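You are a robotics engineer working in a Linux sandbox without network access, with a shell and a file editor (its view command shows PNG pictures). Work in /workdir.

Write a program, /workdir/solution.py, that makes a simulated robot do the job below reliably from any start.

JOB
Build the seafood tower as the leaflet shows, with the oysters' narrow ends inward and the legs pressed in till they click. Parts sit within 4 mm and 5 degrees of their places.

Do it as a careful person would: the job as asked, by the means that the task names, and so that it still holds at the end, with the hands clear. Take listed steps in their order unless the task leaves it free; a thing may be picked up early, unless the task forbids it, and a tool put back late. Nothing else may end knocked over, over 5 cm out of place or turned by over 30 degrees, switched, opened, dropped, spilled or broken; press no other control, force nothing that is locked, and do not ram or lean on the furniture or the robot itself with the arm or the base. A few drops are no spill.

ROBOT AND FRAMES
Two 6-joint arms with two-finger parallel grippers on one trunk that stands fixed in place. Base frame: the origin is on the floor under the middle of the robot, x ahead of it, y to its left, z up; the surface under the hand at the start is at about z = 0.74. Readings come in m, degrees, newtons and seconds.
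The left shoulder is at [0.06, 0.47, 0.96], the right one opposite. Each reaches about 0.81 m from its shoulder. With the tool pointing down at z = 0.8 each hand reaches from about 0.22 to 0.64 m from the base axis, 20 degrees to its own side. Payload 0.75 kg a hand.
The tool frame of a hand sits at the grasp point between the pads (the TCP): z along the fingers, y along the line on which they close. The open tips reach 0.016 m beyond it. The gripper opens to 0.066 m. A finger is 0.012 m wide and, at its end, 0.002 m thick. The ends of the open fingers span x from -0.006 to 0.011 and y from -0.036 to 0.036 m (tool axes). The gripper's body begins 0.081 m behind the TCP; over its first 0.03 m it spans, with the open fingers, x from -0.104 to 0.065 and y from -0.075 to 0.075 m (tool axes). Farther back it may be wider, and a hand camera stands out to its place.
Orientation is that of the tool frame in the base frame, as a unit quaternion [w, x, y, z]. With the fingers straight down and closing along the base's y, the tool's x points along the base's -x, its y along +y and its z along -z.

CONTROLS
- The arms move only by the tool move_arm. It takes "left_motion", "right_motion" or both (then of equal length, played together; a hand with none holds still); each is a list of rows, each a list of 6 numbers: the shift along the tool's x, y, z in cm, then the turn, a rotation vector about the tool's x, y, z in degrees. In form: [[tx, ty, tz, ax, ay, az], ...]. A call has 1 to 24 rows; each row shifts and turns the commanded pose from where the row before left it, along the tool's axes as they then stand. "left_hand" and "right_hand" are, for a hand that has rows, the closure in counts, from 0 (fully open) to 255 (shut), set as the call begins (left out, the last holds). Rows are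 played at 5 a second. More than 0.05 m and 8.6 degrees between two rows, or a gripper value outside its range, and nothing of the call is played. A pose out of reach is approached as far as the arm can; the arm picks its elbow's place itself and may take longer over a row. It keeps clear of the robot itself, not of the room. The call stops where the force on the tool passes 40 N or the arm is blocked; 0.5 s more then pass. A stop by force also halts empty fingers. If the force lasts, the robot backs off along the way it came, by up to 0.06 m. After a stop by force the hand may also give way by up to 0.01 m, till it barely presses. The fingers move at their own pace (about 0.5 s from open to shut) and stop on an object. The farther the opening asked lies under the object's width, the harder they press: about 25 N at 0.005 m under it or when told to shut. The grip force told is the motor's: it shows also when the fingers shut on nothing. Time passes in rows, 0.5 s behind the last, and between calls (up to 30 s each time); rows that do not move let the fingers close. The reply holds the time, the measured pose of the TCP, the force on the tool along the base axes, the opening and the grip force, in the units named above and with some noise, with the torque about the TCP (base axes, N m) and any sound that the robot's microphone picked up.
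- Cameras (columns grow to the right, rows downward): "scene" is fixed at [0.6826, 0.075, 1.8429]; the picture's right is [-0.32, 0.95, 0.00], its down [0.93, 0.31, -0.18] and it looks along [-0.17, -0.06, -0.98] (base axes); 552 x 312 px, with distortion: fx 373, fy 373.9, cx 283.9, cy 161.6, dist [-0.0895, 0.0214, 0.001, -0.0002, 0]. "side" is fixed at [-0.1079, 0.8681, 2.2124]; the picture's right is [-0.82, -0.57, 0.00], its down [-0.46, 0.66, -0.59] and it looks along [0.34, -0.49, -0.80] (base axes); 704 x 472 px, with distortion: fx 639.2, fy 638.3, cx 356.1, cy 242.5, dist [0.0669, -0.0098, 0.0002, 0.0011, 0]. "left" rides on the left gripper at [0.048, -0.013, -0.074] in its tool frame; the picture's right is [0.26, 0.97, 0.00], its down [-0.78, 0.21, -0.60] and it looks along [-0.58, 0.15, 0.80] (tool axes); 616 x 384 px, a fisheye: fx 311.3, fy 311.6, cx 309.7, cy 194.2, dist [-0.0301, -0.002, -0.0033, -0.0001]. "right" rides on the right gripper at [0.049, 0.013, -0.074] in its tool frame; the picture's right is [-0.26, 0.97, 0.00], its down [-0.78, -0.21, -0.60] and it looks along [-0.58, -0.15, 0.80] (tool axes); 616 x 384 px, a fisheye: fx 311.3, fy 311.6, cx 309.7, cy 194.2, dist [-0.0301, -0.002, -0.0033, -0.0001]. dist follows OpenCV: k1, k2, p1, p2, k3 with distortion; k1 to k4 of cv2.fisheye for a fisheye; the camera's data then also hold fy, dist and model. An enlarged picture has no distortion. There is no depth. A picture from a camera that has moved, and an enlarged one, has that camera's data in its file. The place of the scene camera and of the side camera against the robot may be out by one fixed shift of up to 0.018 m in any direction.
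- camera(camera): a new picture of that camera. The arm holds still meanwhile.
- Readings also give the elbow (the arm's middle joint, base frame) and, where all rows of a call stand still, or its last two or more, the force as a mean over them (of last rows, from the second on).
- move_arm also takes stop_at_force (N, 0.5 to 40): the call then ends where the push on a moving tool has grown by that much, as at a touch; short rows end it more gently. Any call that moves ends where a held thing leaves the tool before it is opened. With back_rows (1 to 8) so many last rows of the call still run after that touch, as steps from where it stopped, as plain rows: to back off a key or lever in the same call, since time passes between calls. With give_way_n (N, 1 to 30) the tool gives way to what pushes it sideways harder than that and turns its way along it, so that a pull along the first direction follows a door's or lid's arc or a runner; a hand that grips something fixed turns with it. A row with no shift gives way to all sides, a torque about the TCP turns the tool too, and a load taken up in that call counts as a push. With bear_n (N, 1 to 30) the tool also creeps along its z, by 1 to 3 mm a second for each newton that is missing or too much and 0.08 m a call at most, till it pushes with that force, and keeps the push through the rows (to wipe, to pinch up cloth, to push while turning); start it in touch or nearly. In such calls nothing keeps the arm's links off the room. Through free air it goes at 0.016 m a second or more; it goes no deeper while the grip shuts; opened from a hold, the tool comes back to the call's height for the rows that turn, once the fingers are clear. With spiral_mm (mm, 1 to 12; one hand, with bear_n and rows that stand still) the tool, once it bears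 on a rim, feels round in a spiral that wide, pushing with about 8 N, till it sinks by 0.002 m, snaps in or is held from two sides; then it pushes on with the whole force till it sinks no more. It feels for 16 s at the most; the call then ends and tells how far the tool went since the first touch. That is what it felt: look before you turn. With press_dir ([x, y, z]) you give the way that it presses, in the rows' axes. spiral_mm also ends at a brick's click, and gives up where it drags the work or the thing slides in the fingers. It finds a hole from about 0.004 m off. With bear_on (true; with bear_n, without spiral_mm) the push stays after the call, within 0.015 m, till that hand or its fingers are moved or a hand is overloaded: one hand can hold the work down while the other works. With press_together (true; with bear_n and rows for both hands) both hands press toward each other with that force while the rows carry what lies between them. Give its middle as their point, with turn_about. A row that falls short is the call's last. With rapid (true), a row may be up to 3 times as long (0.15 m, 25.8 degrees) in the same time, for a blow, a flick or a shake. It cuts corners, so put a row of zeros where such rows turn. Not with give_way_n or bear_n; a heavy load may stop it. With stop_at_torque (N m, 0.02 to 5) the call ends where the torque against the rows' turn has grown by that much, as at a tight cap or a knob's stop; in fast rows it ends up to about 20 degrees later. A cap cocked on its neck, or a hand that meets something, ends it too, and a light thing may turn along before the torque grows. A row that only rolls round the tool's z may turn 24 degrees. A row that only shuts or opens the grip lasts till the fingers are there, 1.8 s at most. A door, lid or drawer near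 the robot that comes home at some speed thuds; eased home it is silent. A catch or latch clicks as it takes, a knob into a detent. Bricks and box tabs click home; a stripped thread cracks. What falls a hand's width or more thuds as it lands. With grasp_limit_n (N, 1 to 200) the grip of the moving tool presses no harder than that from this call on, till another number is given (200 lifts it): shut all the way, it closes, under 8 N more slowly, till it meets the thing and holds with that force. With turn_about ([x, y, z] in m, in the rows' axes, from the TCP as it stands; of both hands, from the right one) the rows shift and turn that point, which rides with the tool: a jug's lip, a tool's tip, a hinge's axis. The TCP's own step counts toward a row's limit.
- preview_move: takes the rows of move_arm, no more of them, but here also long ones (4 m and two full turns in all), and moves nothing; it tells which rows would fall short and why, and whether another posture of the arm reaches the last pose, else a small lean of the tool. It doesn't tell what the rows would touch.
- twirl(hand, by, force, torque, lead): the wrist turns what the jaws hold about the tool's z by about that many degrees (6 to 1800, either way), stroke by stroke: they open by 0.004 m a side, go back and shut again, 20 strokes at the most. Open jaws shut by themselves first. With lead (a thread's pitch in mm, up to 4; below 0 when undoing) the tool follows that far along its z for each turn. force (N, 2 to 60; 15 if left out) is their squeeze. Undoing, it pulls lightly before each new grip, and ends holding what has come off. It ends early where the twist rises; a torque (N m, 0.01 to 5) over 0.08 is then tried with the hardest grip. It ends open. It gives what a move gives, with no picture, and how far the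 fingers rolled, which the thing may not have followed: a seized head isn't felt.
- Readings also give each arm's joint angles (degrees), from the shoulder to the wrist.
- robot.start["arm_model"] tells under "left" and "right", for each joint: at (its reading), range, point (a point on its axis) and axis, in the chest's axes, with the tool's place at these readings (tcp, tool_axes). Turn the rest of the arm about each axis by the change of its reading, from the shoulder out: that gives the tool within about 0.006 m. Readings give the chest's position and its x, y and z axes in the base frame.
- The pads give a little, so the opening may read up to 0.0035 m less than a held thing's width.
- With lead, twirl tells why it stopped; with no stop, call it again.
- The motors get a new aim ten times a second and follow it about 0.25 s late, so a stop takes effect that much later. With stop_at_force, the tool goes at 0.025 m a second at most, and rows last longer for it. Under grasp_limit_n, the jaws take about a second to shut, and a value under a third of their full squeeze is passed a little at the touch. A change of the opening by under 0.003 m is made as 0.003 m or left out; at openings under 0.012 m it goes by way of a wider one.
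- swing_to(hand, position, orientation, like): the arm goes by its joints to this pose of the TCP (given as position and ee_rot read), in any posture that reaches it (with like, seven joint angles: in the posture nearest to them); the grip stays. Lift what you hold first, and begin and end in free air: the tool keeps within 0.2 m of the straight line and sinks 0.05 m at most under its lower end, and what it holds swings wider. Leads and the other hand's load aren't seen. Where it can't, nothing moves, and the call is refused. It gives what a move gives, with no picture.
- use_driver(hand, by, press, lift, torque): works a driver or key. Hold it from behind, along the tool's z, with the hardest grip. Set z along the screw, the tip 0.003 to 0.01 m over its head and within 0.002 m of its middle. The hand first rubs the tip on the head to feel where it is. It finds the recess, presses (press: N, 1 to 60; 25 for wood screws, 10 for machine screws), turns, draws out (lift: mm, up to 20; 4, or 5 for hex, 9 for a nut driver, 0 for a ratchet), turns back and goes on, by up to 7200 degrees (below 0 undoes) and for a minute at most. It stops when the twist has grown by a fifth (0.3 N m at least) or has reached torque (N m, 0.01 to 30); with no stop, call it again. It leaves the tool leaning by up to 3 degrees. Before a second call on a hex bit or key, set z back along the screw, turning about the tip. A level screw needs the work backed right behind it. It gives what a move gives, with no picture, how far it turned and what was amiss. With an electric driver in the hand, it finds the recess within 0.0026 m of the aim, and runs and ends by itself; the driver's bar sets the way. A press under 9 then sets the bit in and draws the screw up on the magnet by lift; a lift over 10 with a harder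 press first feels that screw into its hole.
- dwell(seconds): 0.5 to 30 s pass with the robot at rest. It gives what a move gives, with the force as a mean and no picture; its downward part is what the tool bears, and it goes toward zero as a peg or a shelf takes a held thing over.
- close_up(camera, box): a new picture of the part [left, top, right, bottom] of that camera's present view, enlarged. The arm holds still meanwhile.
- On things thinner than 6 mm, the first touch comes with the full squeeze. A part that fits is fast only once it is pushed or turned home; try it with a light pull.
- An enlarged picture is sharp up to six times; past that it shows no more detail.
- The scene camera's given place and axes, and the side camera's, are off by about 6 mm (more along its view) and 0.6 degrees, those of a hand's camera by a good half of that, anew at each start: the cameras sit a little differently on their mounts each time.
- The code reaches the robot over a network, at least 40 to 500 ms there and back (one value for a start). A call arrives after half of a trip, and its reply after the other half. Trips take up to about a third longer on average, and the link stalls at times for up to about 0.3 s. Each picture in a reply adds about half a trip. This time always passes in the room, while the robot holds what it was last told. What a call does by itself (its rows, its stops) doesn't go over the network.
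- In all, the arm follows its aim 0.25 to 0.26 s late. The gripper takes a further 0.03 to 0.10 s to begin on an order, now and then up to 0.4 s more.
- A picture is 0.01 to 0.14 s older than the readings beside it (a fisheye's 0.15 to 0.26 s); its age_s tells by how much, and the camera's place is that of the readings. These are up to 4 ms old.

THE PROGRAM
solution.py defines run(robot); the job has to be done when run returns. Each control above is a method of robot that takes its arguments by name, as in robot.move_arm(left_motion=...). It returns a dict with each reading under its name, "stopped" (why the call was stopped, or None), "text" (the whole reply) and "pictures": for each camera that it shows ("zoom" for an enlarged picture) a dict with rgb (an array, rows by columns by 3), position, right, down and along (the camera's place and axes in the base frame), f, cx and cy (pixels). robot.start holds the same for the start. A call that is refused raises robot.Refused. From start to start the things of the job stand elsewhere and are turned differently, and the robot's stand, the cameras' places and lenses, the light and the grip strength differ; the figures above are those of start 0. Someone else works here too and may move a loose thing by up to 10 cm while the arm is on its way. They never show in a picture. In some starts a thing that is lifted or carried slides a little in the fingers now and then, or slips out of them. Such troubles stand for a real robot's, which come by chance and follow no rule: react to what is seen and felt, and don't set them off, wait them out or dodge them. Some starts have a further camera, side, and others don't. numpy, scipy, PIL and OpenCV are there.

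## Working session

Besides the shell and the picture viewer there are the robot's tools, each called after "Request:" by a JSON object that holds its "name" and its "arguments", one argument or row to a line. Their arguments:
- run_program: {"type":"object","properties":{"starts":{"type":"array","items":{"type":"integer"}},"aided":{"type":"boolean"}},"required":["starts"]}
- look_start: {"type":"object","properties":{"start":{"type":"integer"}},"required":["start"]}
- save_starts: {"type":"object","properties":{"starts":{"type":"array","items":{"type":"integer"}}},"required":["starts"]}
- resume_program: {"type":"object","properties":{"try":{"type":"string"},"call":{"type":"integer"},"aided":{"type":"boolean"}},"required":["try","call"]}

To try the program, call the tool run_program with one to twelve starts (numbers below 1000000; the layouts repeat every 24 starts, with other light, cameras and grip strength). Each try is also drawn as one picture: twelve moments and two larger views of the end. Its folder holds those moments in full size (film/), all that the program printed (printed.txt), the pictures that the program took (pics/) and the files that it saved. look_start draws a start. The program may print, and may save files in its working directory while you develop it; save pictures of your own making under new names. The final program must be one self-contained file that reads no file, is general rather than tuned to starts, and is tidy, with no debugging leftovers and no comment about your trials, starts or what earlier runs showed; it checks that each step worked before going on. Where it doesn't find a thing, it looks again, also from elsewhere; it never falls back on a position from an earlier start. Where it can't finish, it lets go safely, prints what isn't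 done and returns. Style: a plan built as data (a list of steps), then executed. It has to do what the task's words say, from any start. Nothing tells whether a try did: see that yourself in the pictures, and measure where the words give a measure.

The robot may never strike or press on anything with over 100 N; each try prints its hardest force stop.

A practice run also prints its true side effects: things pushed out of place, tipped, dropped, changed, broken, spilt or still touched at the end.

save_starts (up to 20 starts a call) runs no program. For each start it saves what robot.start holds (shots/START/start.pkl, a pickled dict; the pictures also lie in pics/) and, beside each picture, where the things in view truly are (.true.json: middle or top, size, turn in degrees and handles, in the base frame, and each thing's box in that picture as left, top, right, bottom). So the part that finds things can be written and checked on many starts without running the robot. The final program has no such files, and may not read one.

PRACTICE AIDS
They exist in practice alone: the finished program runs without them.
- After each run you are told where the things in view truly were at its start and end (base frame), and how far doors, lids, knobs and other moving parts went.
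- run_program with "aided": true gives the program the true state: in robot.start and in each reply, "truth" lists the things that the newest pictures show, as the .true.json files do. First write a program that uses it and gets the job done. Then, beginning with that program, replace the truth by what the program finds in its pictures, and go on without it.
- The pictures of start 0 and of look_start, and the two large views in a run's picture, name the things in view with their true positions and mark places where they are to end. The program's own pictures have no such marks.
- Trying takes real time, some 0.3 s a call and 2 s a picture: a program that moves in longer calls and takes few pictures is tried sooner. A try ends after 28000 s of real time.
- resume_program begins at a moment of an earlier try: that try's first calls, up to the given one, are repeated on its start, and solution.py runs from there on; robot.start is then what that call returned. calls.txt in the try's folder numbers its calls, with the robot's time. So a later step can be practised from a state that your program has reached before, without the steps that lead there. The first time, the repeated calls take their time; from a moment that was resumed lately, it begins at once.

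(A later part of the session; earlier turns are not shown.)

```bash
cd /workdir/dev; cat src/p5_room.py
```

```text
# ---------------------------------------------------------------- planning

TABLE = 0.74
CELL = 2 * MM
MAP_CORNER, MAP_SHAPE = np.array([-0.1, -0.95]), (950, 600)


def box_surface(low, high, spacing=14):
    lines = [np.linspace(a, b, int((b - a) / spacing) + 2) for a, b in zip(low, high)]
    points = np.stack(np.meshgrid(*lines), -1).reshape(-1, 3)
    return points[((points == low) | (points == high)).any(1)] * MM


# The rail, the large camera, the wrist and the small camera, each with some room to spare.
HAND_BODY = np.vstack([box_surface((-25, -79, -108), (26, 79, -72), 17), box_surface((-112, -29, -143), (-56, 29, -90), 19),
                       box_surface((-38, -38, -235), (38, 38, -112), 20)]
                      + [unit(box_surface((-1, -1, -1), (1, 1, 1), 2)) * 0.016 + (0.051, y, -0.08) for y in (-0.013, 0.013)])
FINGER_SURFACE = np.array([(FINGER[a] * (1 - s) + FINGER[b] * s) * (1 - t) + (FINGER[a + 4] * (1 - s) + FINGER[b + 4] * s) * t
                           for a, b in ((0, 1), (2, 3)) for s in np.linspace(0, 1, 4)
                           for t in (0, 0.07, 0.15, 0.25, 0.37, 0.5, 0.65, 0.82, 1)]) - 1 * MM * UP


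@cache
def hand_points(gap):
    return np.vstack([HAND_BODY, *fingers(gap, FINGER_SURFACE)])


def cells_of(points):
    return np.clip(((points[..., :2] - MAP_CORNER) / CELL).round().astype(np.int32), 0, np.array(MAP_SHAPE[::-1]) - 1)


def disc(radius):
    return cv2.getStructuringElement(cv2.MORPH_ELLIPSE, (2 * round(radius / CELL) + 1,) * 2)


class Room:
    """How high things stand on the table: pared down a little, as they are, with some room round them and
    with much. The robot's trunk begins at front; the arms keep clear of it by themselves on their way."""

    def __init__(self, groups, front):
        tight = np.full(MAP_SHAPE, TABLE, np.float32)
        for bodies in groups:
            heights = np.zeros(MAP_SHAPE, np.float32)
            for body in bodies:
                cv2.fillConvexPoly(heights, cv2.convexHull(cells_of(body)), body[:, 2].max())
            tight = np.maximum(tight, heights)
        self.tight = tight
        self.maps = [cv2.erode(tight, disc(2 * MM)) - 2 * MM, tight] + [cv2.dilate(tight, disc(r * MM)) for r in (4, 12)]
        for heights in self.maps[:2]:
            cv2.rectangle(heights, *cells_of(np.array([(-1, -0.2), (front, 0.2)])).tolist(), 2, -1)

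    def clearances(self, tools, points):
        """For each map and each pose, how far the pose's points stay above things."""
        tools = np.asarray(tools, np.float32)
        x, y, z = np.moveaxis(tools[..., :3, :] @ np.c_[points, np.ones(len(points))].T.astype(np.float32), -2, 0)
        column, row = (((v - np.float32(corner - CELL / 2)) / np.float32(CELL)).astype(np.int32)
                       for v, corner in zip((x, y), MAP_CORNER))
        cells = row * MAP_SHAPE[1] + column
        return np.array([(z - heights.take(cells, mode="clip")).min(-1) for heights in self.maps])


PITCHES = np.r_[np.arange(0, 30, 5), np.arange(30, 56, 2.5)]
PICK_PLAY, RELEASE_PLAY = 15 * MM, 7 * MM
HOP_COST, SQUEEZE_COST = 70, 200
LEANS = [(0, 0), (0, 3), (0, -3), (0, 6), (0, -6), (3, 0), (-3, 0), (3, 3), (3, -3), (-3, 3), (-3, -3)]


@cache
def grasps_of(kind):
    """Tool poses in the frame of a part, how awkward each is, and the width that each closes on.
    A leg is only taken so that the camera sees its foot."""
    grasps, costs, widths = [], [], []
    for twist, grip, width, cost in kind.holds:
        for pitch in PITCHES if kind is LEG else np.r_[PITCHES, -PITCHES[1:13]]:
            for roll in (0, -5, 5, -10, 10) if kind.period == 2 * np.pi and not cost else (0,):
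                rotation = downward(twist * DEG, pitch * DEG, roll * DEG)
                steep = max(abs(pitch) - 25, 0) * MM * (kind is OYSTER)
                rise = (abs(np.sin(roll * DEG)) * width / 3 + 0.016 * (np.cos(pitch * DEG) - 1)
                        + 0.006 * abs(np.sin(pitch * DEG)) + 0.3 * steep)
                inward = -0.6 * steep * unit(rotation[:, 2] * [1, 1, 0])
                grasps.append(pose(grip + rise * UP + inward - 3 * MM * rotation[:, 0], rotation))
                costs.append(cost + 0.02 * pitch ** 2 + 0.3 * abs(pitch) + 12 * max(pitch - 45, 0)
                             + 0.45 * roll ** 2 + 1.5 * abs(roll))
                widths.append(width)
    return np.array(grasps), np.array(costs), np.array(widths)


def awkwardness(arm, room, tools, gap, grazing=np.inf):
    """What it costs to have the hand at these poses: infinite where it can't be. A nearly straight elbow
    is imprecise. Grazing is the cost of just touching something."""
    costs = np.full(len(tools), np.inf)
    joints = arm.joints(tools) / DEG
    spare = np.minimum(joints - JOINT_LOW / DEG, JOINT_HIGH / DEG - joints).min(1)
    able = np.flatnonzero(spare > 1.5)
    touching = room.clearances(tools[able], hand_points(round(min(gap, OPENING), 3))) < 0
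    costs[able] = (np.maximum(12 - spare[able], 0) + 0.04 * np.maximum(50 - joints[able, 2], 0) ** 2
                   + np.where(touching.T, [np.inf, grazing, 25, 6], 0).sum(1))
    return costs


class Planner:
    """The cheapest way of a part to one of its goals. Where no one grasp serves at both ends, the way leads
    over resting places, at which either hand takes the part anew. Grasps like those tried before cost more."""

    def __init__(self, arms, room, kind, goals, rests, tried=()):
        self.arms, self.room, self.kind, self.goals, self.rests = arms, room, kind, np.array(goals), np.array(rests)
        self.grasps, strain, self.widths = grasps_of(kind)
        self.strain = np.tile(strain, (len(arms), 1))
        for arm, grasp in tried:
            self.strain[arms.index(arm)] += 30 * (turn_between(self.grasps, grasp) < 9 * DEG)

    def costs_at(self, frames, play, grazing=np.inf):
        """For each pose of the part, the cost of each grasp of each arm."""
        costs = np.zeros((len(frames), len(self.arms), len(self.grasps))) + self.strain / 2
        for i, frame in enumerate(frames):
            for j, arm in enumerate(self.arms):
                for width in set(self.widths):
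                    some = self.widths == width
                    costs[i, j, some] += awkwardness(arm, self.room, frame @ self.grasps[some], width + play, grazing)
        return costs.reshape(len(frames), -1)

    @cached_property
    def direct(self):
        return self.costs_at(self.goals, RELEASE_PLAY).min(0)

    @cached_property
    def relayed(self):
        """The cost of going on from each grasp, and from each resting place."""
        resting, onward = self.costs_at(self.rests, PICK_PLAY), self.direct
        for _ in range(2):
            further = HOP_COST + (resting + onward).min(1)
            onward = np.minimum(self.direct, (resting + further[:, None]).min(0))
        return onward, np.minimum(further, 20 * HOP_COST)

    def ways_to_take(self, start):
        """The cost of each grasp on the part where it lies, and the way itself: arm, grasp, width and opening.
        Where room is short the fingers squeeze in with less play."""
        roomy, tight = self.costs_at([start], PICK_PLAY)[0], self.costs_at([start], RELEASE_PLAY, 60)[0] + SQUEEZE_COST
        plays = np.where(roomy < tight, PICK_PLAY, RELEASE_PLAY).reshape(len(self.arms), -1)
        return np.minimum(roomy, tight), [(arm, grasp, width, min(width + play, OPENING)) for arm, row in zip(self.arms, plays)
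                                          for grasp, width, play in zip(self.grasps, self.widths, row)]

    def way_to_move(self, start):
        """The way to take the part up that brings it to a goal most easily."""
        taking, ways = self.ways_to_take(start)
        costs = taking + self.direct
        if costs.min() > HOP_COST and self.kind is not LEG:
            costs = taking + self.relayed[0]
        if np.isinf(costs.min()):
            raise Trouble(f"there is no way to move the {self.kind.name}")
        way = ways[costs.argmin()]; note("plan", self.kind.name, way[0].hand, round(np.arcsin(way[1][2, 0]) / DEG), round(np.arcsin(way[1][2, 1]) / DEG), way[2] / MM, way[3] / MM, taking[costs.argmin()], costs.min())  # dev
        return ways[costs.argmin()]

    def stop_for(self, arm, held, final=True):
        """Where to put down a part that sits so in the hand, and whether that is a goal. The part may lean
        a little there, unless it has a mate."""
        leans = LEANS[:1] if self.kind.depth else LEANS
        grasp = inverse(held)
        turns = np.array([pose(rotation=spin(grasp[:3, :2] @ lean * DEG)) @ grasp for lean in leans])

        def best(stops, onward):
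            tools = (stops[:, None] @ turns).reshape(-1, 4, 4)
            costs = awkwardness(arm, self.room, pose(2 * MM * UP) @ tools, arm.gap + RELEASE_PLAY, 45)
            turn = turn_between(tools, arm.frame)
            costs += 3 * turn + 8 * (turn > 9 * DEG) + (onward[:, None] + 3 * np.abs(leans).sum(1)).ravel()
            return costs.min(), tools[costs.argmin()] @ held

        cost, target = best(self.goals, np.zeros(len(self.goals))) if final else (np.inf, None)
        if np.isinf(cost) or (cost > HOP_COST + 20 and not self.kind.depth):
            other_cost, other = best(self.rests, self.relayed[1] * final)
            if other_cost < cost:
                note("hop", False, other_cost, other[:3, 3])  # dev
                return other, False
        if np.isinf(cost):
            raise Trouble(f"there is nowhere to put the {self.kind.name}")
        note("hop", True, cost)  # dev
        return target, True

    def righting(self, costs, ways):
        """The best of these ways to hold a part that lies wrong, and the pose in which to let go of it so that it
        topples the right way up. A small tilt and a short fall are best; at worst it only comes to lie more handily."""
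        rotations = np.array([downward(0, pitch) for pitch in np.arange(-80, 101, 5) * DEG])
        lowest = 9 * MM - (rotations[:, 2] @ hand_points(OPENING).T).min(1)
        options = []
        for index in np.flatnonzero(np.isfinite(costs)):
            held = inverse(ways[index][1])
            ups = rotations @ held[:3, :3] @ unit(self.kind.up)
            unders = -(rotations[:, 2] @ carry(held, self.kind.solids[0]).T).min(1)
            heights, tilts = np.maximum(unders + 3 * MM, lowest), np.arccos(np.clip(ups[:, 2], -1, 1)) / DEG
            totals = costs[index] / 2 + 0.02 * np.maximum(tilts - 15, 0) ** 2 + 0.1 * tilts + (heights - unders) / MM
            options += zip(totals, [index] * len(ups), range(len(ups)), heights.round(3), 10 * MM * ups[:, 0].round())

        @cache
        def release(arm, pitch, height, aside):
            tools = self.rests @ pose([aside, 0, height], rotations[pitch])
            strains = awkwardness(arm, self.room, tools, OPENING)
            return strains.min(), tools[strains.argmin()]

        least, best = np.inf, None
        for cost, index, *how in sorted(options):
            if cost < least:
                strain, tool = release(ways[index][0], *how)
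                if cost + strain < least:
                    least, best = cost + strain, (ways[index], tool)
        if best is None:
            raise Trouble(f"there is no way to turn the {self.kind.name}")
        note("plan", "right", self.kind.name, best[0][0].hand, round(np.arcsin(best[0][1][2, 0]) / DEG), best[0][2] / MM, np.arctan2(-best[1][2, 0], -best[1][2, 2]) / DEG, "tilt", np.arccos(min(1, (best[1][:3, :3] @ best[0][1][:3, :3].T @ self.kind.up)[2])) / DEG, best[1][:3, 3] / MM, least)  # dev
        return best
```

```bash
cd /workdir/dev; cat src/p6_job.py
```

```text
# ---------------------------------------------------------------- the scene

class Thing:
    """A part, with its pose on whatever carries it: another part, a hand, or (None) the table."""

    def __init__(self, kind, frame, carrier=None):
        self.kind, self.step = kind, None
        self.taken_from, self.gripped, self.located, self.attempts = frame, 0.0, False, 0
        self.put(frame, carrier)

    def put(self, frame, carrier):
        self.carrier, self.local = carrier, inverse(carrier.frame) @ frame if carrier else frame

    @property
    def frame(self):
        return self.carrier.frame @ self.local if self.carrier else self.local

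    @property
    def held(self):
        return isinstance(self.carrier, Arm)

    @property
    def upset(self):
        return self.kind is not self.kind.proper

    @property
    def balky(self):
        return self.attempts > 4

    @property
    def slipped(self):
        return self.carrier.gap < 0.55 * self.gripped

    def bodies(self):
        return [carry(self.frame, body) for body in self.kind.solids]


# Likely errors of a pose: mm along and degrees about its axes.
ROUGH = (20, 20, 20, 5, 5, 5)
FOUND = (6, 6, 2.5, 1.5, 1.5, 10)
LYING = (6, 6, 2.5, 1, 1, 10)
TIPPED = (6, 6, 3, 8, 8, 10)
ROLLED = (4, 4, 3, 20, 2, 3)
STANDING = (3, 3, 2, 0.5, 0.5, 1)
UPRIGHT = (8, 8, 0.7, 0.01, 0.01, 0.01)
WOBBLY = (0.5, 0.5, 1.5, 3, 3, 0.01)
HELD = (3, 3, 3, 5, 5, 5)
HELD_ROD = (1.5, 1.5, 2, 4, 4, 0.01)
BED_HEIGHT = {PLATTER: 20 * MM, DISH: 10.5 * MM}
BED_RADIUS = {PLATTER: 141 * MM, DISH: 84 * MM}
TRAY, TALLEST = TABLE + 3 * MM, 0.15
STAND_FRONT, STAND_TOP, TRUNK_FRONT = 0.197, 0.785, 0.142
AROUND = oval(0, 0, 0, 10, count=6)
# Points to look at, ahead of the platter and to the hand's side, and the spin of the hand for each.
SWEEP = [[(-0.06, 0.32, 0), (0.1, 0.32, 0)], [(0, 0.42, 70), (0.2, 0.3, -45)], [(-0.1, 0.24, -60), (0.1, 0.24, -90)],
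         [(0.18, 0.42, 20), (-0.1, 0.42, 30)], [(0, 0.05, 0), (0, 0.3, 120)], [(0.05, 0.55, 0)]]


class Scene:
    """Knows what stands where, takes the hands about among it, and looks."""

    def __init__(self, robot, counts):
        self.robot, self.counts = robot, counts
        self.arms = [Arm(robot, hand) for hand in ("right", "left")]
        self.things, self.platter, self.surveyed = [], None, False
        self.bare = np.zeros(MAP_SHAPE, bool)
        self.caution, self.examined = 0.0, []

    def of_kind(self, kind):
        return [thing for thing in self.things if thing.kind.proper is kind]

    def load_of(self, arm):
        return next((thing for thing in self.things if thing.carrier is arm), None)

    def lacking(self):
        return [kind for kind, count in self.counts.items() if len(self.of_kind(kind)) < count]

    def nearest_arm(self, frame):
        return min(self.arms, key=lambda arm: np.linalg.norm(frame[:3, 3] - SHOULDER[arm.hand]) + bool(self.load_of(arm)))

    def room(self, without=None):
        """The room, between the robot's stand and the leaning leaflet. Till the survey ends, all may be tall."""
        x, y = self.platter.frame[:2, 3]
        groups = [thing.bodies() for thing in self.things if thing is not without and not thing.held]
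        slab = np.array([(0, -1, 0), (2, -1, 0), (2, 0, 0), (0, 0, 0)])
        groups.append([slab + [x + 0.23 + 0.018 * i, y + 0.2, TABLE + 0.05 * (i + 1)] for i in range(6)])
        over_stand = pose((0.25, 0, 0.78), downward(0))
        margin = self.caution + max(0.25 - forward(arm.hand, arm.joints(over_stand))[0, 3] for arm in self.arms)
        groups.append([slab * [-1, 2, 1] + [STAND_FRONT + margin, 1, STAND_TOP + self.caution]])
        if not self.surveyed:
            groups.append([slab * 3 + [-1, 1, TABLE + TALLEST]])
        return Room(groups, TRUNK_FRONT + margin)

    def floors(self):
        """What a part may lie on, the highest first, with the height of each."""
        dishes = sorted(self.of_kind(DISH) + [self.platter], key=lambda dish: -dish.frame[2, 3])
        return [(dish, dish.frame[2, 3] + BED_HEIGHT[dish.kind]) for dish in dishes if not dish.held] + [(None, TRAY)]

    def floor_under(self, frame):
        return next(floor for floor, height in self.floors() if floor is None or (
            apart(floor.frame, frame) < BED_RADIUS[floor.kind] and frame[2, 3] > height - 12 * MM))

    def rests(self, room, thing):
        """Where a thing can wait for another grasp: at its own place, or on bare table that suits both arms."""
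        bare = cv2.morphologyEx(self.bare.astype(np.uint8), cv2.MORPH_CLOSE, disc(4 * MM)) * (room.tight < TABLE + MM)
        spare = cv2.distanceTransform(bare, cv2.DIST_L2, 5)[::3, ::3] * CELL - thing.kind.radius
        rows, columns = np.nonzero(spare > 5 * MM)
        spots = np.c_[np.c_[columns, rows] * 3 * CELL + MAP_CORNER, np.full(len(rows), TABLE)]
        reach = np.max([np.linalg.norm(spots - shoulder, axis=1) for shoulder in SHOULDER.values()], 0)
        own = thing.taken_from if thing.held else thing.frame
        chosen = [own[:3, 3]] * bool(thing.kind.depth or not len(spots) or self.floor_under(own) is None)
        for spot in [] if thing.kind.depth else spots[np.argsort(reach + 6 * np.maximum(18 * MM - spare[rows, columns], 0))]:
            if len(chosen) < 7 and all(np.linalg.norm(spot - other) > 0.025 for other in chosen):
                chosen.append(spot)
        return [pose(spot, rot_z(yaw)) for spot in chosen for yaw in (ROUND[::4] if thing.kind in (POT, LEMON) else ROUND)]

    # ------------------------------------------------------------ moving

    def travel(self, arm, tool, gap=None):
        """Takes a hand to a pose, once the other hand is out of the way."""
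        for other in self.arms:
            if other is not arm:
                self.park(other)
        self.cross(arm, arm.within_reach(tool), gap)

    def park(self, arm):
        if not arm.parked:
            self.cross(arm, pose((0.33, 0.44 * SIDE[arm.hand], 0.99 + 0.03 * bool(self.load_of(arm))), downward(0)))
            arm.parked = True

    def cross(self, arm, tool, gap=None):
        """Goes up, across and down, as low as is safe even if a morsel swivels in the fingers."""
        room, start, load = self.room(), arm.frame, self.load_of(arm)
        points = hand_points(round(max(arm.gap, gap or 0), 3))
        if load:
            swivels = [0] if load.kind.depth else [0, -50 * DEG, 50 * DEG]
            points = np.vstack([points] + [carry(load.local, body) @ rot_y(swivel)
                                           for body in load.kind.solids for swivel in swivels])
        for clearance in (25 * MM, 8 * MM):
            for height in np.arange(min(start[2, 3], tool[2, 3]), 1.2, 0.01):
                over = [arm.within_limits(raised(end, max(height - end[2, 3], 0))) for end in (start, tool)]
                across = np.array([over[0]] + arm.route(*over, start=over[0], step=0.015))
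                if arm.reaches(across[1:]).all() and room.clearances(across, points)[3].min() > clearance:
                    corners = [over[0]] * bool(height > start[2, 3]) + [over[1]] * bool(height > tool[2, 3])
                    arm.go(*corners, tool)
                    if gap and abs(gap - arm.gap) > 2 * MM:
                        arm.grip(gap)
                    return
        raise Trouble(f"no free way for the {arm.hand} hand")

    # ------------------------------------------------------------ looking

    def look_at(self, arm, point, distance, spin=0, lean=0, tip=20, unhidden=False):
        """Looks at a point from the free pose that comes nearest to the given spin and lean of the hand, if asked
        with nothing in the line of sight. The hand is tipped so that the camera looks more nearly straight down."""
        aim = unit(np.array([-0.4, 0.1 * SIDE[arm.hand], 0.9]))
        heading, room = bearing(arm.hand, point), self.room()
        line = arm.mount[:3, 3] + np.arange(0, distance - 0.035, 0.008)[:, None] * aim
        options = [(s, t) for s in range(-165, 166, 15) for t in range(-30, 51, 5)]
        options.sort(key=lambda option: abs(option[0] - spin) + 2.5 * abs(option[1] - lean))
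        for extra, strict in [(0, True)] * unhidden + [(extra, False) for extra in (0, 0.05, 0.1, 0.2)]:
            for s, t in options:
                rotation = downward(heading, t * DEG) @ rot_z(s * DEG) @ rot_y(tip * DEG)
                tool = pose(point - rotation @ (aim * (distance + extra) + arm.mount[:3, 3]), rotation)
                if (arm.reaches(tool) and room.clearances(tool, hand_points(OPENING)).min() > 15 * MM
                        and not (strict and min(room.clearances(shifted(tool, side), line)[3] for side in AROUND) < 0)):
                    self.travel(arm, tool)
                    return arm.look()
        raise Trouble("no place to look from")

    def measure(self, view, thing, slack, reach=6 * MM, guess=None, hidden=(), outline=None):
        """Fits a thing to a view, leaving out what may stand in front of it."""
        guess, outline = thing.frame if guess is None else guess, outline or thing.kind.outline
        level = guess[2, 3] + outline[0].points[0, 2] + 12 * MM
        hidden = [*hidden] + [body for other in self.things if other is not thing
                              for body in other.bodies() if body[:, 2].max() > level]
        hidden += [carry(guess, DISH.solids[1])] * (thing.kind is DISH)
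        if thing.kind is LEG and slack in (FOUND, LYING, TIPPED):
            slack = UPRIGHT
        fit = Fit([view.without(hidden)], outline, guess, slack, reach, inverse(thing.local)[:3, 3] * thing.held)
        note_fit(view, hidden, thing.kind, guess, slack, reach, fit)  # dev
        return fit

    def find_platter(self, views):
        """The platter's pose in the view that shows it best, or None."""
        fits = [Fit([view], PLATTER.outline, guess, ROUGH, 12 * MM) for view in views
                for _, guess in search(view, PLATTER.face, np.array([0.45, 0, TABLE]), 0.45,
                                       np.arange(-60, 60, 4) * DEG, PLATTER.grain, 2)]
        best = max(fits, key=lambda fit: fit.matched * fit.share)
        return best.frame if best.good(0.4, 80) else None

    def likenesses(self, view, kind, centre, half, count):
        """Where things round centre look like a kind: score, pose, floor, and the view without other kinds."""
        others = [body for thing in self.things if thing.kind is not kind or thing.step
                  for body in thing.bodies() if np.ptp(body[:, 0]) < 0.1]
        yaws = np.arange(-kind.period / 2, kind.period / 2, 6 * DEG) if kind.period else [0.0]
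        for floor, height in self.floors()[0 if self.surveyed and not kind.depth else -1:]:
            middle = np.array([*(centre if floor is None else floor.frame[:3, 3])[:2], height])
            if np.abs(middle - centre)[:2].max() < half + 0.1:
                free = view.without([body for body in others if body[:, 2].max() > height])
                for score, guess in search(free, kind.face, middle, half if floor is None else 0.15, yaws, kind.grain, count):
                    if score > 0.25 and (kind is DISH or self.floor_under(raised(guess, 0.02 * (floor is None))) is floor):
                        yield score, guess, floor, free

    def spot(self, view, kind, centre, half):
        """Notes the loose things of a kind that show round centre, the clearest first, and forgets those
        that are plainly gone."""
        candidates = []
        for _, guess, floor, free in self.likenesses(view, kind, centre, half, 14):
            fit = Fit([free], kind.outline, guess, UPRIGHT if kind is LEG else FOUND, 2.5 * kind.grain + 2 * MM)
            candidates.append((fit.matched * fit.share, flat(*fit.frame[:2, 3], guess[2, 3], yaw_of(fit.frame)), floor, free))
        seen = []
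        for _, frame, floor, free in sorted(candidates, key=lambda candidate: -candidate[0]):
            known = [thing for thing in self.of_kind(kind) if apart(thing.frame, frame) < 25 * MM]
            thing = known[0] if known else Thing(kind, frame, floor)
            if thing.step or thing.upset or thing in seen:
                continue
            fit = self.measure(free, thing, FOUND, 3 * MM, frame, [body for other in seen for body in other.bodies()])
            if view.is_over(frame) and fit.shown > (0.55 if floor else 0.75) and fit.good(kind.sure - 0.15 * bool(floor)):
                thing.put(levelled(fit.frame), floor)
                seen.append(thing)
                self.things += [thing] * (not known)
        for thing in self.of_kind(kind):
            if self.surveyed and not (thing in seen or thing.step or thing.upset or thing.held) and view.is_over(thing.frame):
                fit = self.measure(view, thing, FOUND)
                if fit.shown > 0.9 and fit.share < 0.3:
                    note("gone", kind.name, thing.frame[:3, 3] / MM)  # dev
                    self.things.remove(thing)

    def resembling(self, view, kind, centre, half, shunned=()):
        """What on the table looks like a part that is not known yet, however it may lie, the likeliest first."""
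        edge = MAP_CORNER[0] + CELL * np.argmax(self.bare.sum(0) > self.bare.sum(0).max() / 2)
        shunned = [*shunned] + [thing.frame for thing in self.of_kind(kind)]
        found = [(score, Thing(form, guess, floor), free) for form in kind.forms
                 for score, guess, floor, free in self.likenesses(view, form, centre, half, 4)
                 if score > 0.6 and guess[0, 3] > edge + 3 * MM and all(apart(guess, frame) > 15 * MM for frame in shunned)]
        return sorted(found, key=lambda likeness: -likeness[0])

    def hunt(self, arm, view, kind, centre, half):
        """Takes a near look at what most resembles a lacking part in a view, and notes it if it is that part."""
        for _, suspect, _ in self.resembling(view, kind, centre, half, self.examined)[:1]:
            note("hunt", suspect.kind.name, suspect.frame[:3, 3] / MM)  # dev
            self.examined.append(suspect.frame)
            near = self.look_at(arm, raised(suspect.frame, 0.01)[:3, 3], 0.16, unhidden=True)
            least, best = 0.52, None
            for score, thing, free in self.resembling(near, kind, suspect.frame[:3, 3], 0.05)[:5]:
                fit = max((self.measure(free, thing, TIPPED if thing.kind is kind else FOUND, reach * MM,
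                                        thing.frame @ flat(0, 0, 0, turn * DEG))
                           for turn in (0, -8, 8, 172, 180, 188) for reach in (2, 4)), key=lambda fit: fit.matched)
                note("  near", thing.kind.name, score, fit.share, fit.shown)  # dev
                if fit.shown > 0.6 and score * fit.share > least:
                    least, best = score * fit.share, thing
                    thing.put(levelled(fit.frame) if thing.upset else fit.frame, thing.carrier)
            self.things += [best] * bool(best)

    def note_bare_table(self, view):
        """Marks where the table round the platter shows its own colour."""
        image, clear, points = view.on_plane(self.platter.frame[:3, 3], 0.32, CELL)
        blue = clear & is_colour(image, "counter")
        if blue.sum() > 500:
            red, yellow = tint(image)
            blue &= np.hypot(red - np.median(red[blue]), yellow - np.median(yellow[blue])) < 0.15
            cells = cells_of(points[blue])
            self.bare[cells[:, 1], cells[:, 0]] = True

    def calibrate(self, arm):
        """Learns an arm's errors from pictures of the platter out of different postures."""
        centre = self.platter.frame[:3, 3]
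        toward = (SHOULDER[arm.hand] - centre) * [1, 1, 0]
        point = centre + unit(toward) * max(np.linalg.norm(toward) - 0.58, 0.02)
        views, sightings = [], []
        for spin, lean, distance in [(0, 0, 0.32), (-80, 0, 0.26), (-15, 30, 0.3), (80, 0, 0.26), (20, -20, 0.26),
                                     (-45, 10, 0.3), (45, 10, 0.3), (0, 10, 0.36)]:
            view = self.look_at(arm, point, distance, spin, lean, tip=0)
            fit = Fit([view], PLATTER.outline, self.platter.frame, ROUGH, 10 * MM)
            if not fit.good(0.7, 100):
                guess = self.find_platter([view])
                if guess is None:
                    continue
                thirds = wrap(yaw_of(self.platter.frame) - yaw_of(guess)) / PLATTER.period
                if abs(thirds - round(thirds)) > 0.125:
                    continue
                fit = Fit([view], PLATTER.outline, guess @ flat(0, 0, 0, PLATTER.period * round(thirds)), ROUGH, 4 * MM)
            note_fit(view, [], PLATTER, self.platter.frame, ROUGH, 10 * MM, fit)  # dev
            if fit.good(0.55, 100):
                views.append(view)
                sightings.append((arm.reading, inverse(view.frame) @ fit.frame))
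                self.note_bare_table(view.seen_at(self.platter.frame @ inverse(sightings[-1][1])))
                arm.calibrate(sightings, self.platter.frame)
                if len(views) >= 5 and arm.find_fingers(views):
                    arm.mount = arm.calibrate(sightings, self.platter.frame)
                    return
        raise Trouble(f"the {arm.hand} hand's camera does not show the platter well")

    def survey(self, kinds):
        """Looks over the table till all parts of these kinds are found."""
        for arm, (x, y, spin) in [(arm, stop) for stops in SWEEP for arm in self.arms[::-1] for stop in stops]:
            wanted = [kind for kind in self.lacking() if kind in kinds]
            if not wanted:
                return
            point = self.platter.frame[:3, 3] + [x, y * SIDE[arm.hand], 0]
            view = self.look_at(arm, point, 0.33, spin * SIDE[arm.hand])
            for kind in wanted:
                self.spot(view, kind, point, 0.25)
                if self.surveyed and kind in self.lacking():
                    self.hunt(arm, view, kind, point, 0.25)
            note("survey", arm.hand, x, y, [kind.name for kind in self.lacking()])  # dev

    def get_ready(self):
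        pictures = self.robot.start["pictures"]
        frame = self.find_platter([View(picture, white_balance(picture["rgb"])) for picture in pictures.values()])
        if frame is None:
            raise Trouble("the platter is not to be seen")
        self.platter = Thing(PLATTER, flat(*frame[:2, 3], TABLE, yaw_of(frame)))
        self.things.append(self.platter)
        for arm in self.arms:
            self.calibrate(arm)
        self.survey(self.lacking())
        self.surveyed = True

    def recheck(self, arm, thing, view=None):
        """Finds a thing anew from near by: in the given view if enough of it shows there, else from above.
        Gives the view. A slight tilt is taken for an error of sight."""
        reach = (12 if thing.kind is LEG else 4 if thing.upset else 8) * MM
        fit = view and self.measure(view, thing, LYING, reach)
        if not view or (fit.shown < 0.6 and not (fit.shown > 0.4 and fit.good(0.8))):
            top = carry(thing.frame, thing.kind.face[0].points.mean(0))
            view = self.look_at(arm, top, 0.14 if thing.kind is LEG else 0.16, unhidden=thing.kind is not LEG)
            fit = self.measure(view, thing, LYING, reach)
        if not fit.good(0.42 if thing.upset else 0.55, 12):
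            self.lose(arm, thing, view)
            raise Trouble(f"the {thing.kind.name} was not where it had been")
        tipped = self.measure(view, thing, TIPPED, 3 * MM, fit.frame)
        tilted = tilt_of(tipped.frame) > 4.5 * DEG and not thing.upset
        thing.put(tipped.frame if tilted else levelled(fit.frame), thing.carrier)
        return view

    def note_roll(self, arm, thing):
        """Looks whether a thing is tilted about its long axis, which only shows from the side."""
        top = thing.kind.face[0].points[0, 2] * UP
        across = wrap(bearing(arm.hand, thing.frame[:3, 3]) - yaw_of(thing.frame) - 90 * DEG, np.pi)
        view = self.look_at(arm, carry(thing.frame, top), 0.15, across / DEG, tip=-10, unhidden=True)
        fit = self.measure(view, thing, ROLLED)
        roll = np.arcsin(fit.frame[2, 1])
        note("roll", roll / DEG, fit.share, fit.shown, unit(carry(inverse(thing.frame), view.frame[:3, 3])))  # dev
        if fit.good(0.7, 30) and abs(roll) > 9 * DEG:
            thing.put(levelled(thing.frame) @ pose(top, rot_x(roll)) @ pose(-top), thing.carrier)

    def lose(self, arm, thing, view=None, doubted=()):
        """Forgets a thing and looks for it: round the place where it was, then everywhere. Whatever only
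        resembles it at a doubted place is passed over."""
        floor, kind, views = self.floor_under(thing.frame), thing.kind.proper, []
        point = np.array([*thing.frame[:2, 3], floor.frame[2, 3] if floor else TABLE])
        self.things.remove(thing)
        self.examined = [*doubted]
        if view:
            self.spot(view, kind, point, 0.15)
        for spin in (0, 75, -75):
            if kind in self.lacking():
                views.append(self.look_at(arm, point, 0.27, spin, unhidden=True))
                self.spot(views[-1], kind, point, 0.2)
        for view in views * 2:
            if kind in self.lacking():
                self.hunt(arm, view, kind, point, 0.2)
        self.survey([kind])

    def locate(self, arm, base, spin=0):
        """Finds the platter or the dish anew from above, even if it has been moved. Gives the view."""
        for turn in (0, 70, -70):
            view = self.look_at(arm, base.frame[:3, 3], 0.3 if base is self.platter else 0.2, spin + turn)
            fit = self.measure(view, base, FOUND, 8 * MM)
            least = 60 if base is self.platter else 25
            if not fit.good(0.6, least):
                rim = base.kind.outline[len(base.kind.face):][:1]
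                middle = search(view, rim, base.frame[:3, 3], 0.14, [0.0], base.kind.grain, 1)[0][1]
                fit = max((self.measure(view, base, FOUND, 8 * MM, middle @ flat(0, 0, 0, yaw_of(base.frame) + yaw))
                           for yaw in np.arange(-56, 57, 7) * DEG), key=lambda fit: fit.matched)
            if fit.good(0.5, least):
                base.put(levelled(fit.frame), base.carrier)
                return view.seen_at(base.frame @ inverse(fit.frame) @ view.frame)
        raise Trouble(f"the {base.kind.name} is not to be found")

    def sight(self, view, base):
        """Where the platter or the dish is for the hand that took this view. If too little of it shows,
        or it has just been located, that is where it was."""
        fit = self.measure(view, base, STANDING, 6 * MM)
        if fit.good(0.33, 15):
            return fit.frame
        if fit.open < 40 or base.located:
            return base.frame
        self.locate(self.nearest_arm(base.frame), base)
        base.located = True
        raise Trouble(f"the {base.kind.name} did not show where it should")

    def feel(self, view, thing):
        """Learns how a thing sits in the hand. Tells whether it showed."""
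        if thing.slipped:
            raise Trouble(f"the {thing.kind.name} has slipped out of the fingers")
        slack, outline = (HELD_ROD, LEG_FOOT) if thing.kind is LEG else (HELD, None)
        fit = self.measure(view, thing, slack, 8 * MM, outline=outline)
        if fit.open < 18:
            return False
        if not fit.good(0.55, 10):
            twists = np.arange(-45, 46, 15) if thing.kind.period == 2 * np.pi else [0]
            pivots = np.arange(-60, 61, 8) if thing.kind is LEG else np.arange(-50, 51, 12.5)
            guesses = [raised(thing.carrier.frame @ pose(rotation=rot_y(pivot * DEG)) @ thing.local, -slid)
                       @ flat(0, 0, 0, twist * DEG) for slid in (0, 7 * MM) for pivot in pivots for twist in twists]
            other = max((self.measure(view, thing, slack, 6 * MM, guess, outline=outline) for guess in guesses),
                        key=lambda fit: fit.matched)
            fit = other if other.matched > 1.25 * fit.matched and other.good(0.55, 18) else fit
        if fit.good(0.4, 10):
            note("held", (inverse(thing.frame) @ fit.frame)[:3, 3] / MM, turn_of((inverse(thing.frame) @ fit.frame)[:3, :3]) / DEG)  # dev
            thing.put(fit.frame, thing.carrier)
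        return fit.good(0.4, 10)
```

```bash
cd /workdir/dev; cat src/p7_job.py
```

```text
# ---------------------------------------------------------------- the job

# What is allowed of a shift, a turn and a tilt.
TOLERANCE = np.array([4 * MM, 5 * DEG, 6.5 * DEG])
PIN_FORCES = (8, 15, 21, 26, 30, 33)
# Aims to try in turn for a peg that won't go in: mm toward the camera and across.
DITHER = [(0, 0), (0, 0), (2.5, 0), (-2.5, 0), (0, 2.5), (0, -2.5), (4, 0), (-4, 0)]


class Job(Scene):
    """The skills that the plan's steps call on."""

    def __init__(self, robot, plan):
        parts = [step.kind for step in plan if step.kind]
        super().__init__(robot, {kind: parts.count(kind) for kind in sorted(set(parts), key=lambda kind: -kind.radius)})
        self.plan, self.passed = plan, set()
        self.tries, self.taken = dict.fromkeys(plan, 0), {step: [] for step in plan}

    def undone(self):
        done = self.passed | {thing.step for thing in self.things}
        return [step for step in self.plan if step not in done]

    def work(self):
        """Takes the first step that is not done, again and again. A check may find earlier ones undone."""
        self.get_ready()
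        while self.undone():
            step = self.undone()[0]
            self.tries[step] += 1
            if self.tries[step] > 20:
                raise Trouble(f"gave up on: {step}")
            try:
                getattr(self, step.skill)(step)
            except Trouble as trouble:
                print(f"{step}: {trouble}")
                note("TROUBLE", trouble)  # dev
                self.tries[step] += 7 * isinstance(trouble, Missing)
                self.recover(trouble)
            checkpoint(self, step)  # dev

    def recover(self, trouble):
        """Notes what the hands still hold after a mishap, and looks for what they have lost."""
        self.caution += 8 * MM * isinstance(trouble, Cramped)
        for arm in self.arms:
            thing = self.load_of(arm)
            if thing:
                arm.hear(self.robot.dwell(seconds=1))
                if thing.slipped:
                    thing.put(thing.frame, None)
                    arm.grip(OPENING / 2)
                    self.lose(arm, thing)

    def finish(self):
        """Puts back what a hand still holds, and takes the hands clear."""
        for arm in sorted(self.arms, key=lambda arm: arm.parked) if self.platter else []:
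            thing = self.load_of(arm)
            try:
                if thing:
                    self.set_down(thing, self.bring(thing, self.planner(thing, [thing.taken_from]), final=False)[0])
                self.park(arm)
            except Trouble as trouble:
                print(f"the {arm.hand} hand could not be cleared: {trouble}")

    # ------------------------------------------------------------ taking and putting

    def choose(self, kind):
        """A loose thing of a kind: one that is in a hand, else the nearest that gives the least trouble."""
        if all(thing.step for thing in self.of_kind(kind)):
            self.examined = []
            self.survey([kind])
        loose = [thing for thing in self.of_kind(kind) if not thing.step]
        if not loose:
            raise Missing(f"no {kind.name} is to be found")
        return min(loose, key=lambda thing: apart(thing.frame, self.platter.frame) + thing.upset + 2 * thing.balky - 9 * thing.held)

    def planner(self, thing, goals, tried=()):
        room = self.room(thing)
        return Planner(self.arms, room, thing.kind, goals, self.rests(room, thing), tried)

    def pick(self, thing, step, arm, grasp, width, opening):
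        self.taken[step].append((arm, grasp))
        kind, expected = thing.kind, thing.frame
        back, view = flat(0, 0, -0.055), None
        if kind is not LEG and not thing.upset:
            self.travel(arm, expected @ grasp @ back, opening)
            view = arm.look()
        looked_again = self.recheck(arm, thing, view) is not view
        if apart(thing.frame, expected) > 14 * MM or turn_between(thing.frame, expected) > 8 * DEG:
            raise Trouble(f"the {kind.name} has moved")
        tool = thing.frame @ grasp
        if kind is LEG:
            self.travel(arm, raised(tool, 0.095), opening)
            arm.go(raised(tool, 0.02))
        else:
            if looked_again:
                self.travel(arm, tool @ back, opening)
            arm.settle(tool @ flat(0, 0, -0.024), 3 * MM, 2)
        round_it = self.reach_round(arm, tool, width)
        if round_it:
            arm.clasp(kind.force)
        note("gap", arm.gap / MM)  # dev
        if not (round_it and 0.4 * width < arm.gap < width + 8 * MM):
            arm.grip(opening)
            self.back_off(arm)
            raise Trouble(f"the fingers did not get round the {kind.name}")
        thing.taken_from, thing.gripped, thing.attempts = levelled(thing.frame), arm.gap, 0
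        thing.put(thing.frame, arm)
        arm.go(raised(arm.frame, 0.028), step=0.012)

    def reach_round(self, arm, tool, width):
        """Takes the open fingers down to a grasp, or as far as a rim or the ice lets them, if need be less wide open.
        Tells whether that is far enough."""
        arm.creep(tool @ flat(0, 0, -0.009))
        for narrowed in (False, True):
            arm.settle(tool, 1.8 * MM, 3)
            height = arm.frame[2, 3] - tool[2, 3]
            note("pick", np.linalg.norm((arm.frame - tool)[:3, 3]) / MM, (arm.frame - tool)[:3, 3] / MM, arm.force[2])  # dev
            if arm.force[2] > TOUCH:
                arm.go(raised(tool, height + 1 * MM), trust=0)
            if height < 4 * MM or narrowed or arm.gap < width + 9 * MM:
                return height < 8 * MM and apart(arm.frame, tool) < 5 * MM
            arm.grip(width + 5 * MM)

    def bring(self, thing, planner, final=True):
        """Carries a thing over the best place for it. Gives its pose there, as this hand sees it, and whether
        that is a goal. A thing that doesn't show in the hand is only taken to a resting place."""
        arm, view = thing.carrier, None
        for _ in range(5):
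            target, at_goal = planner.stop_for(arm, thing.local, final)
            hover = raised(target @ inverse(thing.local), 0.02 + thing.kind.depth)
            if thing.kind is LEG:
                hover = shifted(hover, 0.022 * hover[:3, 1] + 0.02 * unit(hover[:3, 0] * [1, 1, 0]))
            hover = arm.within_reach(hover)
            if view and apart(hover, arm.frame) < 0.015 and turn_between(hover, arm.frame) < 10 * DEG:
                base = self.floor_under(target)
                if base and thing.kind is not DISH:
                    target = self.sight(view, base) @ inverse(base.frame) @ target
                return target, at_goal
            self.travel(arm, hover)
            view = arm.look()
            if not self.feel(view, thing):
                arm.go(raised(arm.frame, 0.04))
                view = arm.look()
                final &= self.feel(view, thing)
        raise Trouble(f"the {thing.kind.name} does not stay put in the hand")

    def lower(self, thing, target):
        """Brings a held thing straight down on a pose. Gives how far above it the thing was stopped."""
        arm, depth = thing.carrier, thing.kind.depth
        tool = aim = target @ inverse(thing.local)
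        arm.creep(raised(tool, depth + 11 * MM))
        for _ in range(3):
            miss = arm.settle(raised(aim, depth + (4 * MM if depth else 6 * MM)), 1.5 * MM, 3, (1, 1, 0.3))
            arm.go(raised(aim, depth - (3 * MM if depth else 1 * MM)), trust=0)
            note("place", miss / MM, (arm.frame - tool)[:3, 3] / MM, arm.force[2])  # dev
            miss = (arm.frame - tool)[:3, 3]
            caught = thing.kind is POT and miss[2] > 1.2 * MM
            if depth or (np.hypot(*miss[:2]) < 2 * MM and not caught):
                break
            aim = shifted(aim, -0.5 * np.clip(miss, -3 * MM, 3 * MM) * [1, 1, 0])
        height, stalls = arm.frame[2, 3] - tool[2, 3], 0
        while depth and height > 0.5 * MM and stalls < 2:
            arm.follow([arm.joints(raised(tool, max(height - 5 * MM, -2 * MM)))], trust=0, push=2.5 * stalls + 1)
            stalls = stalls + 1 if arm.frame[2, 3] - tool[2, 3] > height - 1.2 * MM else 0
            height = arm.frame[2, 3] - tool[2, 3]
            note("down", (arm.frame - tool)[:3, 3] / MM, arm.force[2])  # dev
        if depth:
            arm.follow([arm.joints(raised(tool, height - 0.5 * MM))], trust=0)
        return height

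    def let_go(self, thing, frame):
        arm = thing.carrier
        thing.put(frame, self.floor_under(frame))
        for other in self.things:
            other.located = False
        arm.grip(OPENING if thing.kind.depth else arm.gap + RELEASE_PLAY + 2 * MM)

    def back_off(self, arm):
        arm.go(arm.frame @ flat(0, 0, -0.03), arm.frame @ flat(0, 0, -0.055))

    def set_down(self, thing, target):
        arm = thing.carrier
        self.lower(thing, target)
        self.let_go(thing, flat(*thing.frame[:2, 3], target[2, 3], yaw_of(thing.frame)))
        self.back_off(arm)

    def fetch(self, step):
        """Takes a thing for a step one hop on its way. Gives it, with its pose at the goal once it hangs over that."""
        thing, base = self.choose(step.kind), self.of_kind(step.base)[0]
        goals = [base.frame @ step.place @ flat(0, 0, 0, turn) for turn in step.kind.turns]
        planner = self.planner(thing, goals, self.taken[step])
        if not thing.held:
            self.pick(thing, step, *planner.way_to_move(thing.frame))
            self.feel(thing.carrier.look(), thing)
        target, at_goal = self.bring(thing, planner)
        if not at_goal:
            self.set_down(thing, target)
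            return thing, None
        if thing.kind.depth:
            toward, across = np.array(DITHER[(self.tries[step] - 1) % len(DITHER)]) * MM
            target = shifted(target, toward * unit(thing.carrier.frame[:3, 0] * [1, 1, 0]) + across * thing.carrier.frame[:3, 1])
        return thing, target

    def turn_over(self, thing, step):
        """Turns a thing that lies wrong the right way up over the table, and looks how it has come to lie."""
        planner = self.planner(thing, [], self.taken[step])
        if not thing.held:
            self.pick(thing, step, *planner.righting(*planner.ways_to_take(thing.frame))[0])
        arm = thing.carrier
        release = planner.righting([0], [(arm, inverse(thing.local), arm.gap, OPENING)])[1]
        self.travel(arm, raised(release, 0.02))
        arm.settle(release, 3 * MM, 2)
        arm.grip(OPENING)
        thing.put(flat(*thing.frame[:2, 3], TABLE), None)
        arm.go(raised(arm.frame, 0.04))
        self.lose(arm, thing)

    def misplacement(self, frame, step):
        """How far a pose on the step's base is off its place, as a part of what is allowed."""
        error = inverse(step.place) @ frame
        turn = abs(wrap(yaw_of(error), step.kind.period)) if step.kind.period else 0
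        note("result", step.kind.name[:2], error[:3, 3] / MM, turn_of(error[:3, :3]) / DEG)  # dev
        return max([np.linalg.norm(error[:2, 3]), turn, tilt_of(error)] / TOLERANCE)

    def in_place(self, thing, step):
        """Whether a thing lies well within what is allowed. Later tries may come out looser."""
        return (thing.carrier is self.of_kind(step.base)[0]
                and self.misplacement(thing.local, step) < min(0.63 + 0.035 * self.tries[step], 0.92))

    def verify(self, thing, step, arm=None):
        """Counts a step as done if a view from near by shows its thing in place: the view of the hand
        that has just let go of it, or a new one."""
        base, thing.step = self.of_kind(step.base)[0], None
        arm, view = arm or self.nearest_arm(thing.frame), arm and arm.look()
        view = self.recheck(arm, thing, view)
        thing.put(base.frame @ inverse(self.sight(view, base)) @ thing.frame, base)
        if thing.kind is MUSSEL and self.in_place(thing, step):
            self.note_roll(arm, thing)
        if self.in_place(thing, step):
            thing.step = step

    # ------------------------------------------------------------ the steps

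    def lay(self, step):
        """Lays a thing on its bed."""
        thing = self.choose(step.kind)
        thing.attempts += 1
        if thing.balky and not thing.held:
            self.lose(self.nearest_arm(thing.frame), thing, doubted=[thing.frame])
        elif thing.upset or thing.balky:
            self.turn_over(thing, step)
        elif self.in_place(thing, step):
            self.verify(thing, step)
        else:
            thing, target = self.fetch(step)
            if target is not None:
                arm = thing.carrier
                self.set_down(thing, target)
                self.verify(thing, step, arm)

    def plug(self, step):
        """Stands a leg in its socket and presses it in till it clicks."""
        leg, seat = self.choose(LEG), self.platter.frame @ step.place
        if leg.held or apart(leg.frame, seat) > 8 * MM:
            leg, seat = self.fetch(step)
            if seat is None:
                return
            self.insert(leg, levelled(seat))
        firm_presses = 0
        for _ in range(4):
            if not any("snap" in arm.sounds or "click" in arm.sounds for arm in self.arms) and firm_presses < 2:
                firm_presses += self.press(leg)
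            else:
                leg.put(self.platter.frame @ step.place, self.platter)
                leg.step = step
                return
        raise Trouble("the leg did not click")

    def insert(self, leg, seat):
        arm = leg.carrier
        for each in self.arms:
            each.sounds = ""
        height = self.lower(leg, seat)
        if not -3 * MM < height < 11 * MM or apart(leg.frame, seat) > 7 * MM:
            arm.go(raised(arm.frame, 0.035 - height), step=0.012)
            raise Trouble("the leg did not go into its socket")
        self.let_go(leg, raised(seat, 2 * MM))

    def press(self, leg):
        """The leg would slide through a grip on its rod, so the fingers take its pin and bear on its shoulder.
        Tells whether it bore the full force."""
        def on_shoulder(frame, rotation):
            return pose(carry(frame, LEG_SHOULDER) - rotation @ [(3 - 7 * rotation[2, 0]) * MM, 0, 16 * MM], rotation)

        grasps, strain, _ = grasps_of(LEG)
        tools, room = np.array([on_shoulder(leg.frame, grasp[:3, :3]) for grasp in grasps]), self.room(leg)
        costs = np.array([awkwardness(arm, room, tools, OPENING / 2) + strain / 2 + 3 * turn_between(tools, arm.frame)
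                          + 20 * arm.parked for arm in self.arms])
        if np.isinf(costs.min()):
            raise Trouble("the leg's top is out of reach")
        hand, choice = divmod(costs.argmin(), len(tools))
        arm, rotation = self.arms[hand], tools[choice, :3, :3]
        note("presser", arm.hand, round(np.arcsin(rotation[2, 0]) / DEG), costs.min())  # dev
        self.travel(arm, raised(tools[choice], 25 * MM), OPENING / 2)
        view = arm.look()
        upright_leg = self.sight(view, self.platter) @ leg.local
        fit = self.measure(view, leg, WOBBLY, guess=upright_leg)
        top = on_shoulder(fit.frame if fit.good(0.3, 15) else upright_leg, rotation)
        arm.creep(raised(top, 10 * MM))
        arm.settle(raised(top, 3 * MM), 1.5 * MM, 3)
        arm.clasp()
        if arm.gap < 4 * MM and not fit.good(0.3, 15):
            self.lose(arm, leg)
            raise Trouble("the leg does not stand in its socket")
        tool, force = on_shoulder(upright_leg, rotation), 0
        note("pin", arm.gap / MM, (arm.frame - tool)[:3, 3] / MM)  # dev
        if 4 * MM < arm.gap < 10 * MM:
            for force in PIN_FORCES:
                height = arm.frame[2, 3] - tool[2, 3]
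                arm.follow([arm.joints(raised(tool, height - 1 * MM))], trust=0, push=force)
                note("press", force, (arm.frame - tool)[:3, 3] / MM, arm.force[2])  # dev
                if arm.sounds or height < -9 * MM or arm.force[2] > 33:
                    break
            force = arm.force[2]
            arm.follow([arm.joints(raised(tool, arm.frame[2, 3] - tool[2, 3]))], trust=0)
            note("off", (arm.frame - tool)[:3, 3] / MM, arm.force[2])  # dev
        arm.grip(OPENING / 2)
        return force > 28

    def mount(self, step):
        """Sets the dish's eyes over the legs' pins."""
        if not self.choose(DISH).held:
            self.locate(self.nearest_arm(self.choose(DISH).frame), self.platter)
        dish, target = self.fetch(step)
        if target is None:
            return
        arm = dish.carrier
        self.lower(dish, target)
        if not (self.feel(arm.look(), dish) and self.seated(dish.frame, target)):
            arm.go(raised(arm.frame, 0.025), step=0.012)
            raise Trouble("the dish did not come down over the pins")
        self.let_go(dish, dish.frame)
        self.back_off(arm)
        view = self.recheck(arm, dish, arm.look())
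        if self.seated(self.measure(view, dish, LYING).frame, target):
            dish.put(levelled(dish.frame), self.platter)
            dish.step = step

    def seated(self, frame, target):
        heights = carry(inverse(target) @ frame, oval(0, 0, 0, 103, count=3))[:, 2]
        note("seated", heights / MM, (inverse(target) @ frame)[:3, 3] / MM)  # dev
        return np.ptp(heights) < 6 * MM and heights.mean() < 6 * MM

    def check(self, step):
        """Looks whether all that lies on a base is still in place: from above, then from near by if in doubt."""
        base = self.of_kind(step.base)[0]
        doubtful = [thing for thing in self.things if thing.step and thing.step.skill == "lay" and thing.carrier is base]
        arm = next((arm for arm in self.arms if not arm.parked), self.nearest_arm(base.frame))
        for spin in (0, 90 * SIDE[arm.hand]):
            if doubtful:
                view = self.locate(arm, base, spin)
                for thing in list(doubtful):
                    fit = self.measure(view, thing, LYING)
                    if fit.shown > 0.7 and fit.good(0.55) and self.misplacement(inverse(base.frame) @ fit.frame, thing.step) < 0.75:
                        doubtful.remove(thing)
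        for thing in doubtful:
            self.tries[thing.step] += 3
            self.verify(thing, thing.step)
        if all(thing.step for thing in doubtful):
            self.passed.add(step)


# ---------------------------------------------------------------- the plan

class Step:
    """A skill, used on the platter or the dish: to put a part at a place (mm, degrees) on it, or to check it."""

    def __init__(self, skill, base, kind=None, at=(0, 0, 0), turn=0):
        self.skill, self.base, self.kind, self.turn = skill, base, kind, turn
        self.place = flat(0, 0, 0, turn * DEG) @ pose(np.array(at) * MM)

    def __str__(self):
        what = f"{self.kind.name} at {self.turn} degrees" if self.kind else "the parts"
        return f"{self.skill} {what} on the {self.base.name}"


PLAN = [
    Step("lay", PLATTER, POT, (0, 0, 20)),
    *[Step("lay", PLATTER, OYSTER, (95, 0, 20), turn) for turn in (330, 270, 30, 210, 90, 150)],
    Step("check", PLATTER),
    *[Step("lay", PLATTER, LEMON, (112, 0, 20), turn) for turn in (60, 300, 180)],
    Step("check", PLATTER),
    *[Step("plug", PLATTER, LEG, (103, 0, 18), turn) for turn in (0, 120, 240)],
    Step("check", PLATTER),
    Step("mount", PLATTER, DISH, (0, 0, 131)),
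    *[Step("lay", DISH, PRAWN, (53.2, 1.5, 10.5), turn) for turn in (0, 240, 120)],
    Step("check", DISH),
    *[Step("lay", DISH, MUSSEL, (51, 0, 10.5), turn) for turn in (300, 60, 180)],
    Step("check", DISH),
]


def run(robot):
    job = Job(robot, PLAN)
    try:
        job.work()
    except (Trouble, robot.Refused) as trouble:
        print(f"stopping: {trouble}")
    job.finish()
    for step in job.undone():
        print(f"not done: {step}")
```

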